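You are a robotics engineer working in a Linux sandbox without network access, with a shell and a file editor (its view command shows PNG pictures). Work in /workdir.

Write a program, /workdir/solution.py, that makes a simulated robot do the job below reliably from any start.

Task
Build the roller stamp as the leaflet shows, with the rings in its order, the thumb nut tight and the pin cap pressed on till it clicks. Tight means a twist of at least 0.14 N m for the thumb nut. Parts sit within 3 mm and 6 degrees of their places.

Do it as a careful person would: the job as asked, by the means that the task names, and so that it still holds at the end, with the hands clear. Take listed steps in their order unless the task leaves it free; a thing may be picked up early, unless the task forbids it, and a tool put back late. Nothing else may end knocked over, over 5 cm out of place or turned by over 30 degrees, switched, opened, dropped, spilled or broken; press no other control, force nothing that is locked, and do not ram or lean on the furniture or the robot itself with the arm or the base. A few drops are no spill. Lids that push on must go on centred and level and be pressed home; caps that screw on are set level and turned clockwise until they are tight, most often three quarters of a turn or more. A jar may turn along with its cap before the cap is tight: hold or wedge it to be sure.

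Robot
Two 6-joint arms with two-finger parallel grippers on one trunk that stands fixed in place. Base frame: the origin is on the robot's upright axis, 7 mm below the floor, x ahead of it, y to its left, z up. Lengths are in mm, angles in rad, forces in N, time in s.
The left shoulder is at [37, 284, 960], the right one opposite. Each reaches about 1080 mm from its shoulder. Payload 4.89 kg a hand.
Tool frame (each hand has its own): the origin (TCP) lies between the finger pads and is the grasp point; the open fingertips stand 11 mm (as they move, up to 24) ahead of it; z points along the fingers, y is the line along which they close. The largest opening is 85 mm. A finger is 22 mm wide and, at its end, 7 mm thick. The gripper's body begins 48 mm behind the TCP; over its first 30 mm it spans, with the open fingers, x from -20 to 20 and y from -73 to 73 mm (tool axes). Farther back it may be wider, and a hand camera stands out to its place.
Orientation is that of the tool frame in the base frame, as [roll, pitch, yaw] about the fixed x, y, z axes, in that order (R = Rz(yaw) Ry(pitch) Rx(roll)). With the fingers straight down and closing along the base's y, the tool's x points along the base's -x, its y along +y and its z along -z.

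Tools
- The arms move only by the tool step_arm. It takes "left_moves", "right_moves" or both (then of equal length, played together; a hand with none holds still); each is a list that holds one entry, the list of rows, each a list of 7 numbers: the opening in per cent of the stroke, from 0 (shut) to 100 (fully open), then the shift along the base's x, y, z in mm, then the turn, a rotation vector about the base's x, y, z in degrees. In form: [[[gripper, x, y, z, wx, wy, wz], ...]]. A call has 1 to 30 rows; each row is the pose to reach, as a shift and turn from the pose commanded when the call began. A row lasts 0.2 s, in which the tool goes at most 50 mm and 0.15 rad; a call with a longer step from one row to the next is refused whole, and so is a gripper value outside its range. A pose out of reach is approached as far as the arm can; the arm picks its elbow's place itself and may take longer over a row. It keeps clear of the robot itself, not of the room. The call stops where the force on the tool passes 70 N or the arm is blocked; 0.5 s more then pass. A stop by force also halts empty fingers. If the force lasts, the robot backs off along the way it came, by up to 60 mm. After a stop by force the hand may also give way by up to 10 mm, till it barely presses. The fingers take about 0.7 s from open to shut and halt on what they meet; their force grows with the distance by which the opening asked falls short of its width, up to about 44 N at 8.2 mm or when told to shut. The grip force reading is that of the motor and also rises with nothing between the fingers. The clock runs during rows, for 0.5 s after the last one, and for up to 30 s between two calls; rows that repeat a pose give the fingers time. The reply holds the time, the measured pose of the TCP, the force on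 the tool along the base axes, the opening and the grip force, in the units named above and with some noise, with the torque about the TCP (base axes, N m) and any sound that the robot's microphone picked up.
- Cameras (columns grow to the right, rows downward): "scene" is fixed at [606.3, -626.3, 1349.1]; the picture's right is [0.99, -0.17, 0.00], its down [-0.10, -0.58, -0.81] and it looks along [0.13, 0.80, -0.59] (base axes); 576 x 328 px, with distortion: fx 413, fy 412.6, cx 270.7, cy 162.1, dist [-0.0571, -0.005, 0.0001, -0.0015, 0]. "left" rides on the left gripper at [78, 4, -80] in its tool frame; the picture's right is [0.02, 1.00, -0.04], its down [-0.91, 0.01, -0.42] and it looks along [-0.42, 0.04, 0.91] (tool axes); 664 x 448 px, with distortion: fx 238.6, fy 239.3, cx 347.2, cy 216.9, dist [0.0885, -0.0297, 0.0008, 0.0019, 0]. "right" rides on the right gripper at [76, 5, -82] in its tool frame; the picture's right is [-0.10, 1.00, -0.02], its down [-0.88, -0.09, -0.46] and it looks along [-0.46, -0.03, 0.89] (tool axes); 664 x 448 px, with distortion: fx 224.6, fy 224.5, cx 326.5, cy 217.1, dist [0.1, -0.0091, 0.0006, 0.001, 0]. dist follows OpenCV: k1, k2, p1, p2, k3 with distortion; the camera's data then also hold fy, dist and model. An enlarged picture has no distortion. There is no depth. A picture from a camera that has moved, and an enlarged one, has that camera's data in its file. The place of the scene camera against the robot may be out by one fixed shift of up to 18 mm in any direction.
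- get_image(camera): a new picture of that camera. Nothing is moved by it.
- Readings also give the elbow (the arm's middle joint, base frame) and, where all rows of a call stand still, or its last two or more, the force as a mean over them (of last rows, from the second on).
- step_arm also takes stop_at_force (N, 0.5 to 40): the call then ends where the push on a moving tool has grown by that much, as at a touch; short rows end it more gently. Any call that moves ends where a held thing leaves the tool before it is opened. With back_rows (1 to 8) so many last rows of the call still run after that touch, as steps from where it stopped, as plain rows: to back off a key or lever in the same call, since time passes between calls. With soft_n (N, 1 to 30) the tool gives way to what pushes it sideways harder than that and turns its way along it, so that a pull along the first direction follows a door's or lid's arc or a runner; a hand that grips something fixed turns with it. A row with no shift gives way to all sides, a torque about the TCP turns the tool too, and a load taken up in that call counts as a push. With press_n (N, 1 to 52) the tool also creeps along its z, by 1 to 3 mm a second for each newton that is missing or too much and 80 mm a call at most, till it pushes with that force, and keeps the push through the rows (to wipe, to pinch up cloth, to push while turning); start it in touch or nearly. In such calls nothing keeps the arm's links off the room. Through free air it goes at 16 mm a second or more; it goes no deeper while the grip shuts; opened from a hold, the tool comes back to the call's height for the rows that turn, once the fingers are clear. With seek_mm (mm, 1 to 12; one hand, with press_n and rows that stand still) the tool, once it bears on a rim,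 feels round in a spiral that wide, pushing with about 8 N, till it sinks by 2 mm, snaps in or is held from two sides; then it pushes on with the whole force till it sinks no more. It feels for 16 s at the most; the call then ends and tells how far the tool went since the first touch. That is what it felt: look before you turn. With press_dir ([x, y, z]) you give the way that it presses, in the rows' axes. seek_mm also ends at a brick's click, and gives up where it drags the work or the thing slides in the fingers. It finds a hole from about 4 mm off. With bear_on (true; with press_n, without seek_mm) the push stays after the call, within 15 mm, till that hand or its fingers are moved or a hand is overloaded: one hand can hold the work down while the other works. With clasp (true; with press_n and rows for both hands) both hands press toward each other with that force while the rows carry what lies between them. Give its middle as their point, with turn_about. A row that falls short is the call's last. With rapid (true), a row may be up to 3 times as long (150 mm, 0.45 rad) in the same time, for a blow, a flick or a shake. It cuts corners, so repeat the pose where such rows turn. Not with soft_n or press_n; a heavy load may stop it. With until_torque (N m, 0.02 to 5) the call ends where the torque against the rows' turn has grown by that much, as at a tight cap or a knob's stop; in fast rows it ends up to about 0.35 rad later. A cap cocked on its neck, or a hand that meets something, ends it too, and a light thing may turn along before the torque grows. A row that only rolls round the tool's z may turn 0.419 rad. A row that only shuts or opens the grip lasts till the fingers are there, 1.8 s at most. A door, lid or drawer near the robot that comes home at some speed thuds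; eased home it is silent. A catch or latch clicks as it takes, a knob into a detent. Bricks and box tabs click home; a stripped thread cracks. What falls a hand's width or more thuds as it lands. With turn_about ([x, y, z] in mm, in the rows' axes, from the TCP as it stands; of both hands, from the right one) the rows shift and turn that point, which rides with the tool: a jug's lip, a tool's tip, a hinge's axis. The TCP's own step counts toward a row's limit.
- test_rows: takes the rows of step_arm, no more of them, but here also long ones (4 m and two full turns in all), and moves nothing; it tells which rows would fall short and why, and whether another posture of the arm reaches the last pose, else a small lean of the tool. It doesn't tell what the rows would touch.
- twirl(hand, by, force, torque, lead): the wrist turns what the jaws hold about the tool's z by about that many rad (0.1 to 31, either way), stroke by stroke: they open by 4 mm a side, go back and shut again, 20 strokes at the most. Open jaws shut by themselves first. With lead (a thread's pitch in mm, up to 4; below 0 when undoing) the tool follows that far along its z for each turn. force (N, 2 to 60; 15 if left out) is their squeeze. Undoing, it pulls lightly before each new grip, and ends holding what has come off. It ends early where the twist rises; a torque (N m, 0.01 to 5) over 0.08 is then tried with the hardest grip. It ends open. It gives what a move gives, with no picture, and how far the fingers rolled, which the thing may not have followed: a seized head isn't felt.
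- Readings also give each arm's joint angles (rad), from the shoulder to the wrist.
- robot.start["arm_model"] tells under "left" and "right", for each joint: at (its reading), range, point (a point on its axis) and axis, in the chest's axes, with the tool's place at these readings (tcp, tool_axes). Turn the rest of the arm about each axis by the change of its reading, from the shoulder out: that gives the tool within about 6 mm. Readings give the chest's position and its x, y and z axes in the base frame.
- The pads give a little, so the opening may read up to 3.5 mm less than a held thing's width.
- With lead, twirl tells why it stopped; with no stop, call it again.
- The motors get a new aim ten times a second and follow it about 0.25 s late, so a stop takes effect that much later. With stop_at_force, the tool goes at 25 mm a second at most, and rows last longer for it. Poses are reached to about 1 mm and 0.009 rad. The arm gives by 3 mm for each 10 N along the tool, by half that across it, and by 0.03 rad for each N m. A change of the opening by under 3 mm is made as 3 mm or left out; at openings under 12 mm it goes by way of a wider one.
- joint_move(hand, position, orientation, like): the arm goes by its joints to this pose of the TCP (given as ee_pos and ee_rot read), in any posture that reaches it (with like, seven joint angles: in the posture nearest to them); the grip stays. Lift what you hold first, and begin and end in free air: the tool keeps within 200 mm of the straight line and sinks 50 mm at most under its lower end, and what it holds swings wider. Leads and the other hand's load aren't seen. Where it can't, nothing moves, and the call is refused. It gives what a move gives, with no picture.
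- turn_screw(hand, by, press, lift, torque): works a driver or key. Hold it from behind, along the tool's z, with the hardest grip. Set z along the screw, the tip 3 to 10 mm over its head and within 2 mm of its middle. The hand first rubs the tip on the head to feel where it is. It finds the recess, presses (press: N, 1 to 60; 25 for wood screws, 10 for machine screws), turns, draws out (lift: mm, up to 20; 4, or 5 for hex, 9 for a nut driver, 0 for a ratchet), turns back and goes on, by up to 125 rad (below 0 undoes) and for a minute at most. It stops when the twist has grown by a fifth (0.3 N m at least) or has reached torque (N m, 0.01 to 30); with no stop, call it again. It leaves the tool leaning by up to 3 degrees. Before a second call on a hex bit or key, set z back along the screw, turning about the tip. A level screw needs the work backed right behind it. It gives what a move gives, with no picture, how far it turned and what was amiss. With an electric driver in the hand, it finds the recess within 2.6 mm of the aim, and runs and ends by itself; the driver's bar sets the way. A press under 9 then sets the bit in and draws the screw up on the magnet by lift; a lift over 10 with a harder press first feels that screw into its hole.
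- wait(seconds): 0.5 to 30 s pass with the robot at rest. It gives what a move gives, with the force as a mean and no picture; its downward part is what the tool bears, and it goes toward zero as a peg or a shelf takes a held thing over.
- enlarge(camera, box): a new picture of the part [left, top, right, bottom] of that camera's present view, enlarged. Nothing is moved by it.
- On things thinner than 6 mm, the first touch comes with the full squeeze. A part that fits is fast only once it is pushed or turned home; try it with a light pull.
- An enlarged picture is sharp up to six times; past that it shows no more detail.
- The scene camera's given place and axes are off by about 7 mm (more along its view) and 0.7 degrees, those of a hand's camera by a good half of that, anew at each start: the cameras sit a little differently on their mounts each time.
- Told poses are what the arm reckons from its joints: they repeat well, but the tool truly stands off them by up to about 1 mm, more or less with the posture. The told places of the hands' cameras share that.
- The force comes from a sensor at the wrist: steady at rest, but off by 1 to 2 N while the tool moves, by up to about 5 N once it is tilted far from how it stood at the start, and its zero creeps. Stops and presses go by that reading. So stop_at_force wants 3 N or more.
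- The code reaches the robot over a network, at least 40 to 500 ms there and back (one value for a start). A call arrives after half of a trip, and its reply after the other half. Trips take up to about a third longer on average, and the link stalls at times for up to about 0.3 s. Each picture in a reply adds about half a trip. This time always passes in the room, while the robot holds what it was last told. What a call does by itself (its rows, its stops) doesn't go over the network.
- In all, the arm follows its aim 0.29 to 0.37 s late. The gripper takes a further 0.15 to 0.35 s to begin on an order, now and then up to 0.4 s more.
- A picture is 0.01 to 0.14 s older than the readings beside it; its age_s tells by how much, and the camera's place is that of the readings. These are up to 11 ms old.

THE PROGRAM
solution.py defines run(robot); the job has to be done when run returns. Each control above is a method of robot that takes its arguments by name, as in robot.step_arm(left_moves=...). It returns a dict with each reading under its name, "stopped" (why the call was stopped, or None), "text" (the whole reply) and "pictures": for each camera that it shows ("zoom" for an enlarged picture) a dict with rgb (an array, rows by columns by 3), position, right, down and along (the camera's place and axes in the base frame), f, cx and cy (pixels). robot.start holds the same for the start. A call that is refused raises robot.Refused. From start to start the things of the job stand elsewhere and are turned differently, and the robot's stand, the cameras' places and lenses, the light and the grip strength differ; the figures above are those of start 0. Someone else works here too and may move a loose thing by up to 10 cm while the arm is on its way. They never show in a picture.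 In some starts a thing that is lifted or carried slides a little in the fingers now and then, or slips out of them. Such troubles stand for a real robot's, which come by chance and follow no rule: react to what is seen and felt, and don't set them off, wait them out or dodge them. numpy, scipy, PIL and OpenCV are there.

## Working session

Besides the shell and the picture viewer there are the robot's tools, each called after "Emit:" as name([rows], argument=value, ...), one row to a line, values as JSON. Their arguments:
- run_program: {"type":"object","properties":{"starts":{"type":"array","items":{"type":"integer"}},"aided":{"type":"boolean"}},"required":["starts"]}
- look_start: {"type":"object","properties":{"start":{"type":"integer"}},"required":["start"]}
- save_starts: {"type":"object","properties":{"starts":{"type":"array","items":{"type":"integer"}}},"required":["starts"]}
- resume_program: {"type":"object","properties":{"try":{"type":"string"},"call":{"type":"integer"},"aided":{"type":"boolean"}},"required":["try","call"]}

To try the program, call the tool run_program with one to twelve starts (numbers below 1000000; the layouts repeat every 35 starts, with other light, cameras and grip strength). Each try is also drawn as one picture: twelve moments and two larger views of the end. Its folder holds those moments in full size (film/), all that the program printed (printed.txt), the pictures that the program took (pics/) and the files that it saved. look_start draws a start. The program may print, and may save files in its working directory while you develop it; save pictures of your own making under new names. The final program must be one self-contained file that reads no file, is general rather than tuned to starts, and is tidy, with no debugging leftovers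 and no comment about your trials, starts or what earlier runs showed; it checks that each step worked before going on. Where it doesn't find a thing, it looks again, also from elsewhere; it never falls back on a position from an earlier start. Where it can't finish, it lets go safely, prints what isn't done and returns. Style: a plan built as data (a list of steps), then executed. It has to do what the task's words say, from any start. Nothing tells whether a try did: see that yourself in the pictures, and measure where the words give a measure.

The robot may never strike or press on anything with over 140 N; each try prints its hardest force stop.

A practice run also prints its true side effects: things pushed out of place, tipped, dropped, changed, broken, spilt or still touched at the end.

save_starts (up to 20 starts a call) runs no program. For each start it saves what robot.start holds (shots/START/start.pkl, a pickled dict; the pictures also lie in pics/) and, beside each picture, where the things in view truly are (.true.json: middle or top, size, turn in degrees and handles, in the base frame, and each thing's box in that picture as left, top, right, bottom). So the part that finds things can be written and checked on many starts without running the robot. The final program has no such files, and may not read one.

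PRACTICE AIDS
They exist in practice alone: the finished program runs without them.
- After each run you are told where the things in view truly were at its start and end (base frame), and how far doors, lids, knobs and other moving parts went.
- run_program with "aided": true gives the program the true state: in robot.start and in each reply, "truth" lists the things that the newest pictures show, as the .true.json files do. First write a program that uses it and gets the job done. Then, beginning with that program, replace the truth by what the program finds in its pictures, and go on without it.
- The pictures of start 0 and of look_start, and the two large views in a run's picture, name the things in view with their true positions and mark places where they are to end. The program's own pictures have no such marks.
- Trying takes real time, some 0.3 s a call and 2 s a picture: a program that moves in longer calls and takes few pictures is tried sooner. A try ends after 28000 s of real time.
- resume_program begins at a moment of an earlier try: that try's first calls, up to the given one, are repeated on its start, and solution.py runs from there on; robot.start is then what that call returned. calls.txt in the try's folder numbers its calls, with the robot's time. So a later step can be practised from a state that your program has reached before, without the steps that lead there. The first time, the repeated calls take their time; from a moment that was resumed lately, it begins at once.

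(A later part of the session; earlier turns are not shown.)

View /workdir/m2.png

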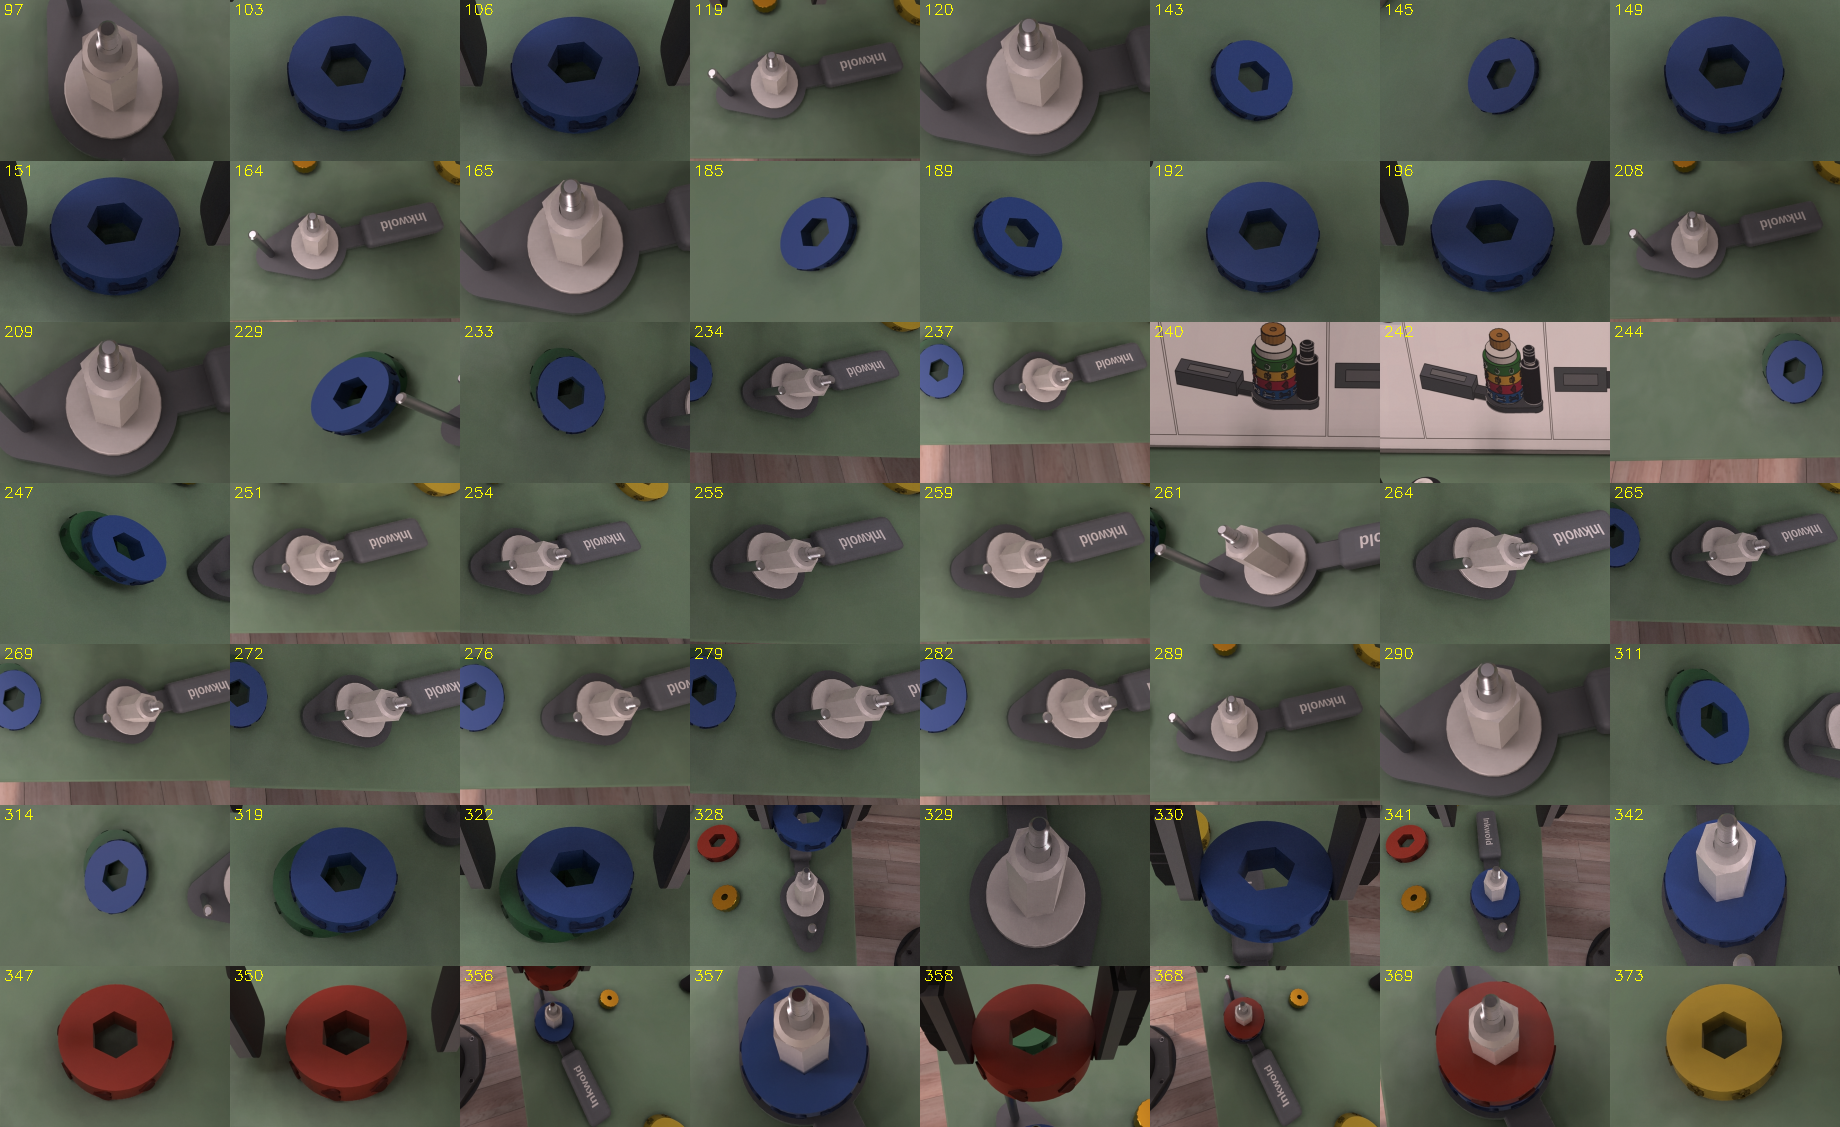

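```bash
cd /workdir && cmp solution.py solution_v7.py && cat src/*.py | cmp - solution.py && echo same; python -m py_compile solution.py && echo compiles; grep -nE "open\(|pickle|imwrite|imread|truth|np\.(load|save)|TODO|debug|sleep|start [0-9]" solution.py; grep -nE "^(import|from) |print\(" solution.py; python -m pyflakes solution.py 2>&1 | head; grep -h "twist of" runs/045_*/printed.txt | sort | uniq -c; grep -cE "left the tool|slipped out" runs/045_*/printed.txt | grep -v ":0"
```

```text
same
compiles
7:import collections
8:import copy
9:import functools
10:import itertools
11:from dataclasses import dataclass, replace
12:from typing import Callable
14:import cv2
15:import numpy as np
16:from scipy import ndimage
17:from scipy.optimize import least_squares
18:from scipy.spatial import ConvexHull
19:from scipy.spatial.transform import Rotation
884:def footprint(thing, half=36):
1769:    print(f"The thumb nut took a twist of {twist:.2f} N m.")
1837:            print(f"Setback in the step '{step.text}': {mishap}.")
1843:                print(f"Setback in clearing the hands: {mishap}.")
1851:            print("Not done: " + "; ".join(left.text for left in PLAN[number:]) + ".")
1853:    print("The roller stamp is built, with its rings in the order " + ", ".join(bench.order) + ".")
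python3.13: No module named pyflakes
      1 The thumb nut took a twist of 0.17 N m.
      1 The thumb nut took a twist of 0.19 N m.
      1 The thumb nut took a twist of 0.20 N m.
      1 The thumb nut took a twist of 0.21 N m.
      5 The thumb nut took a twist of 0.22 N m.
      1 The thumb nut took a twist of 0.23 N m.
      1 The thumb nut took a twist of 0.24 N m.
runs/045_start301774/printed.txt:1
runs/045_start312660/printed.txt:2
runs/045_start334433/printed.txt:3
runs/045_start367092/printed.txt:2
```

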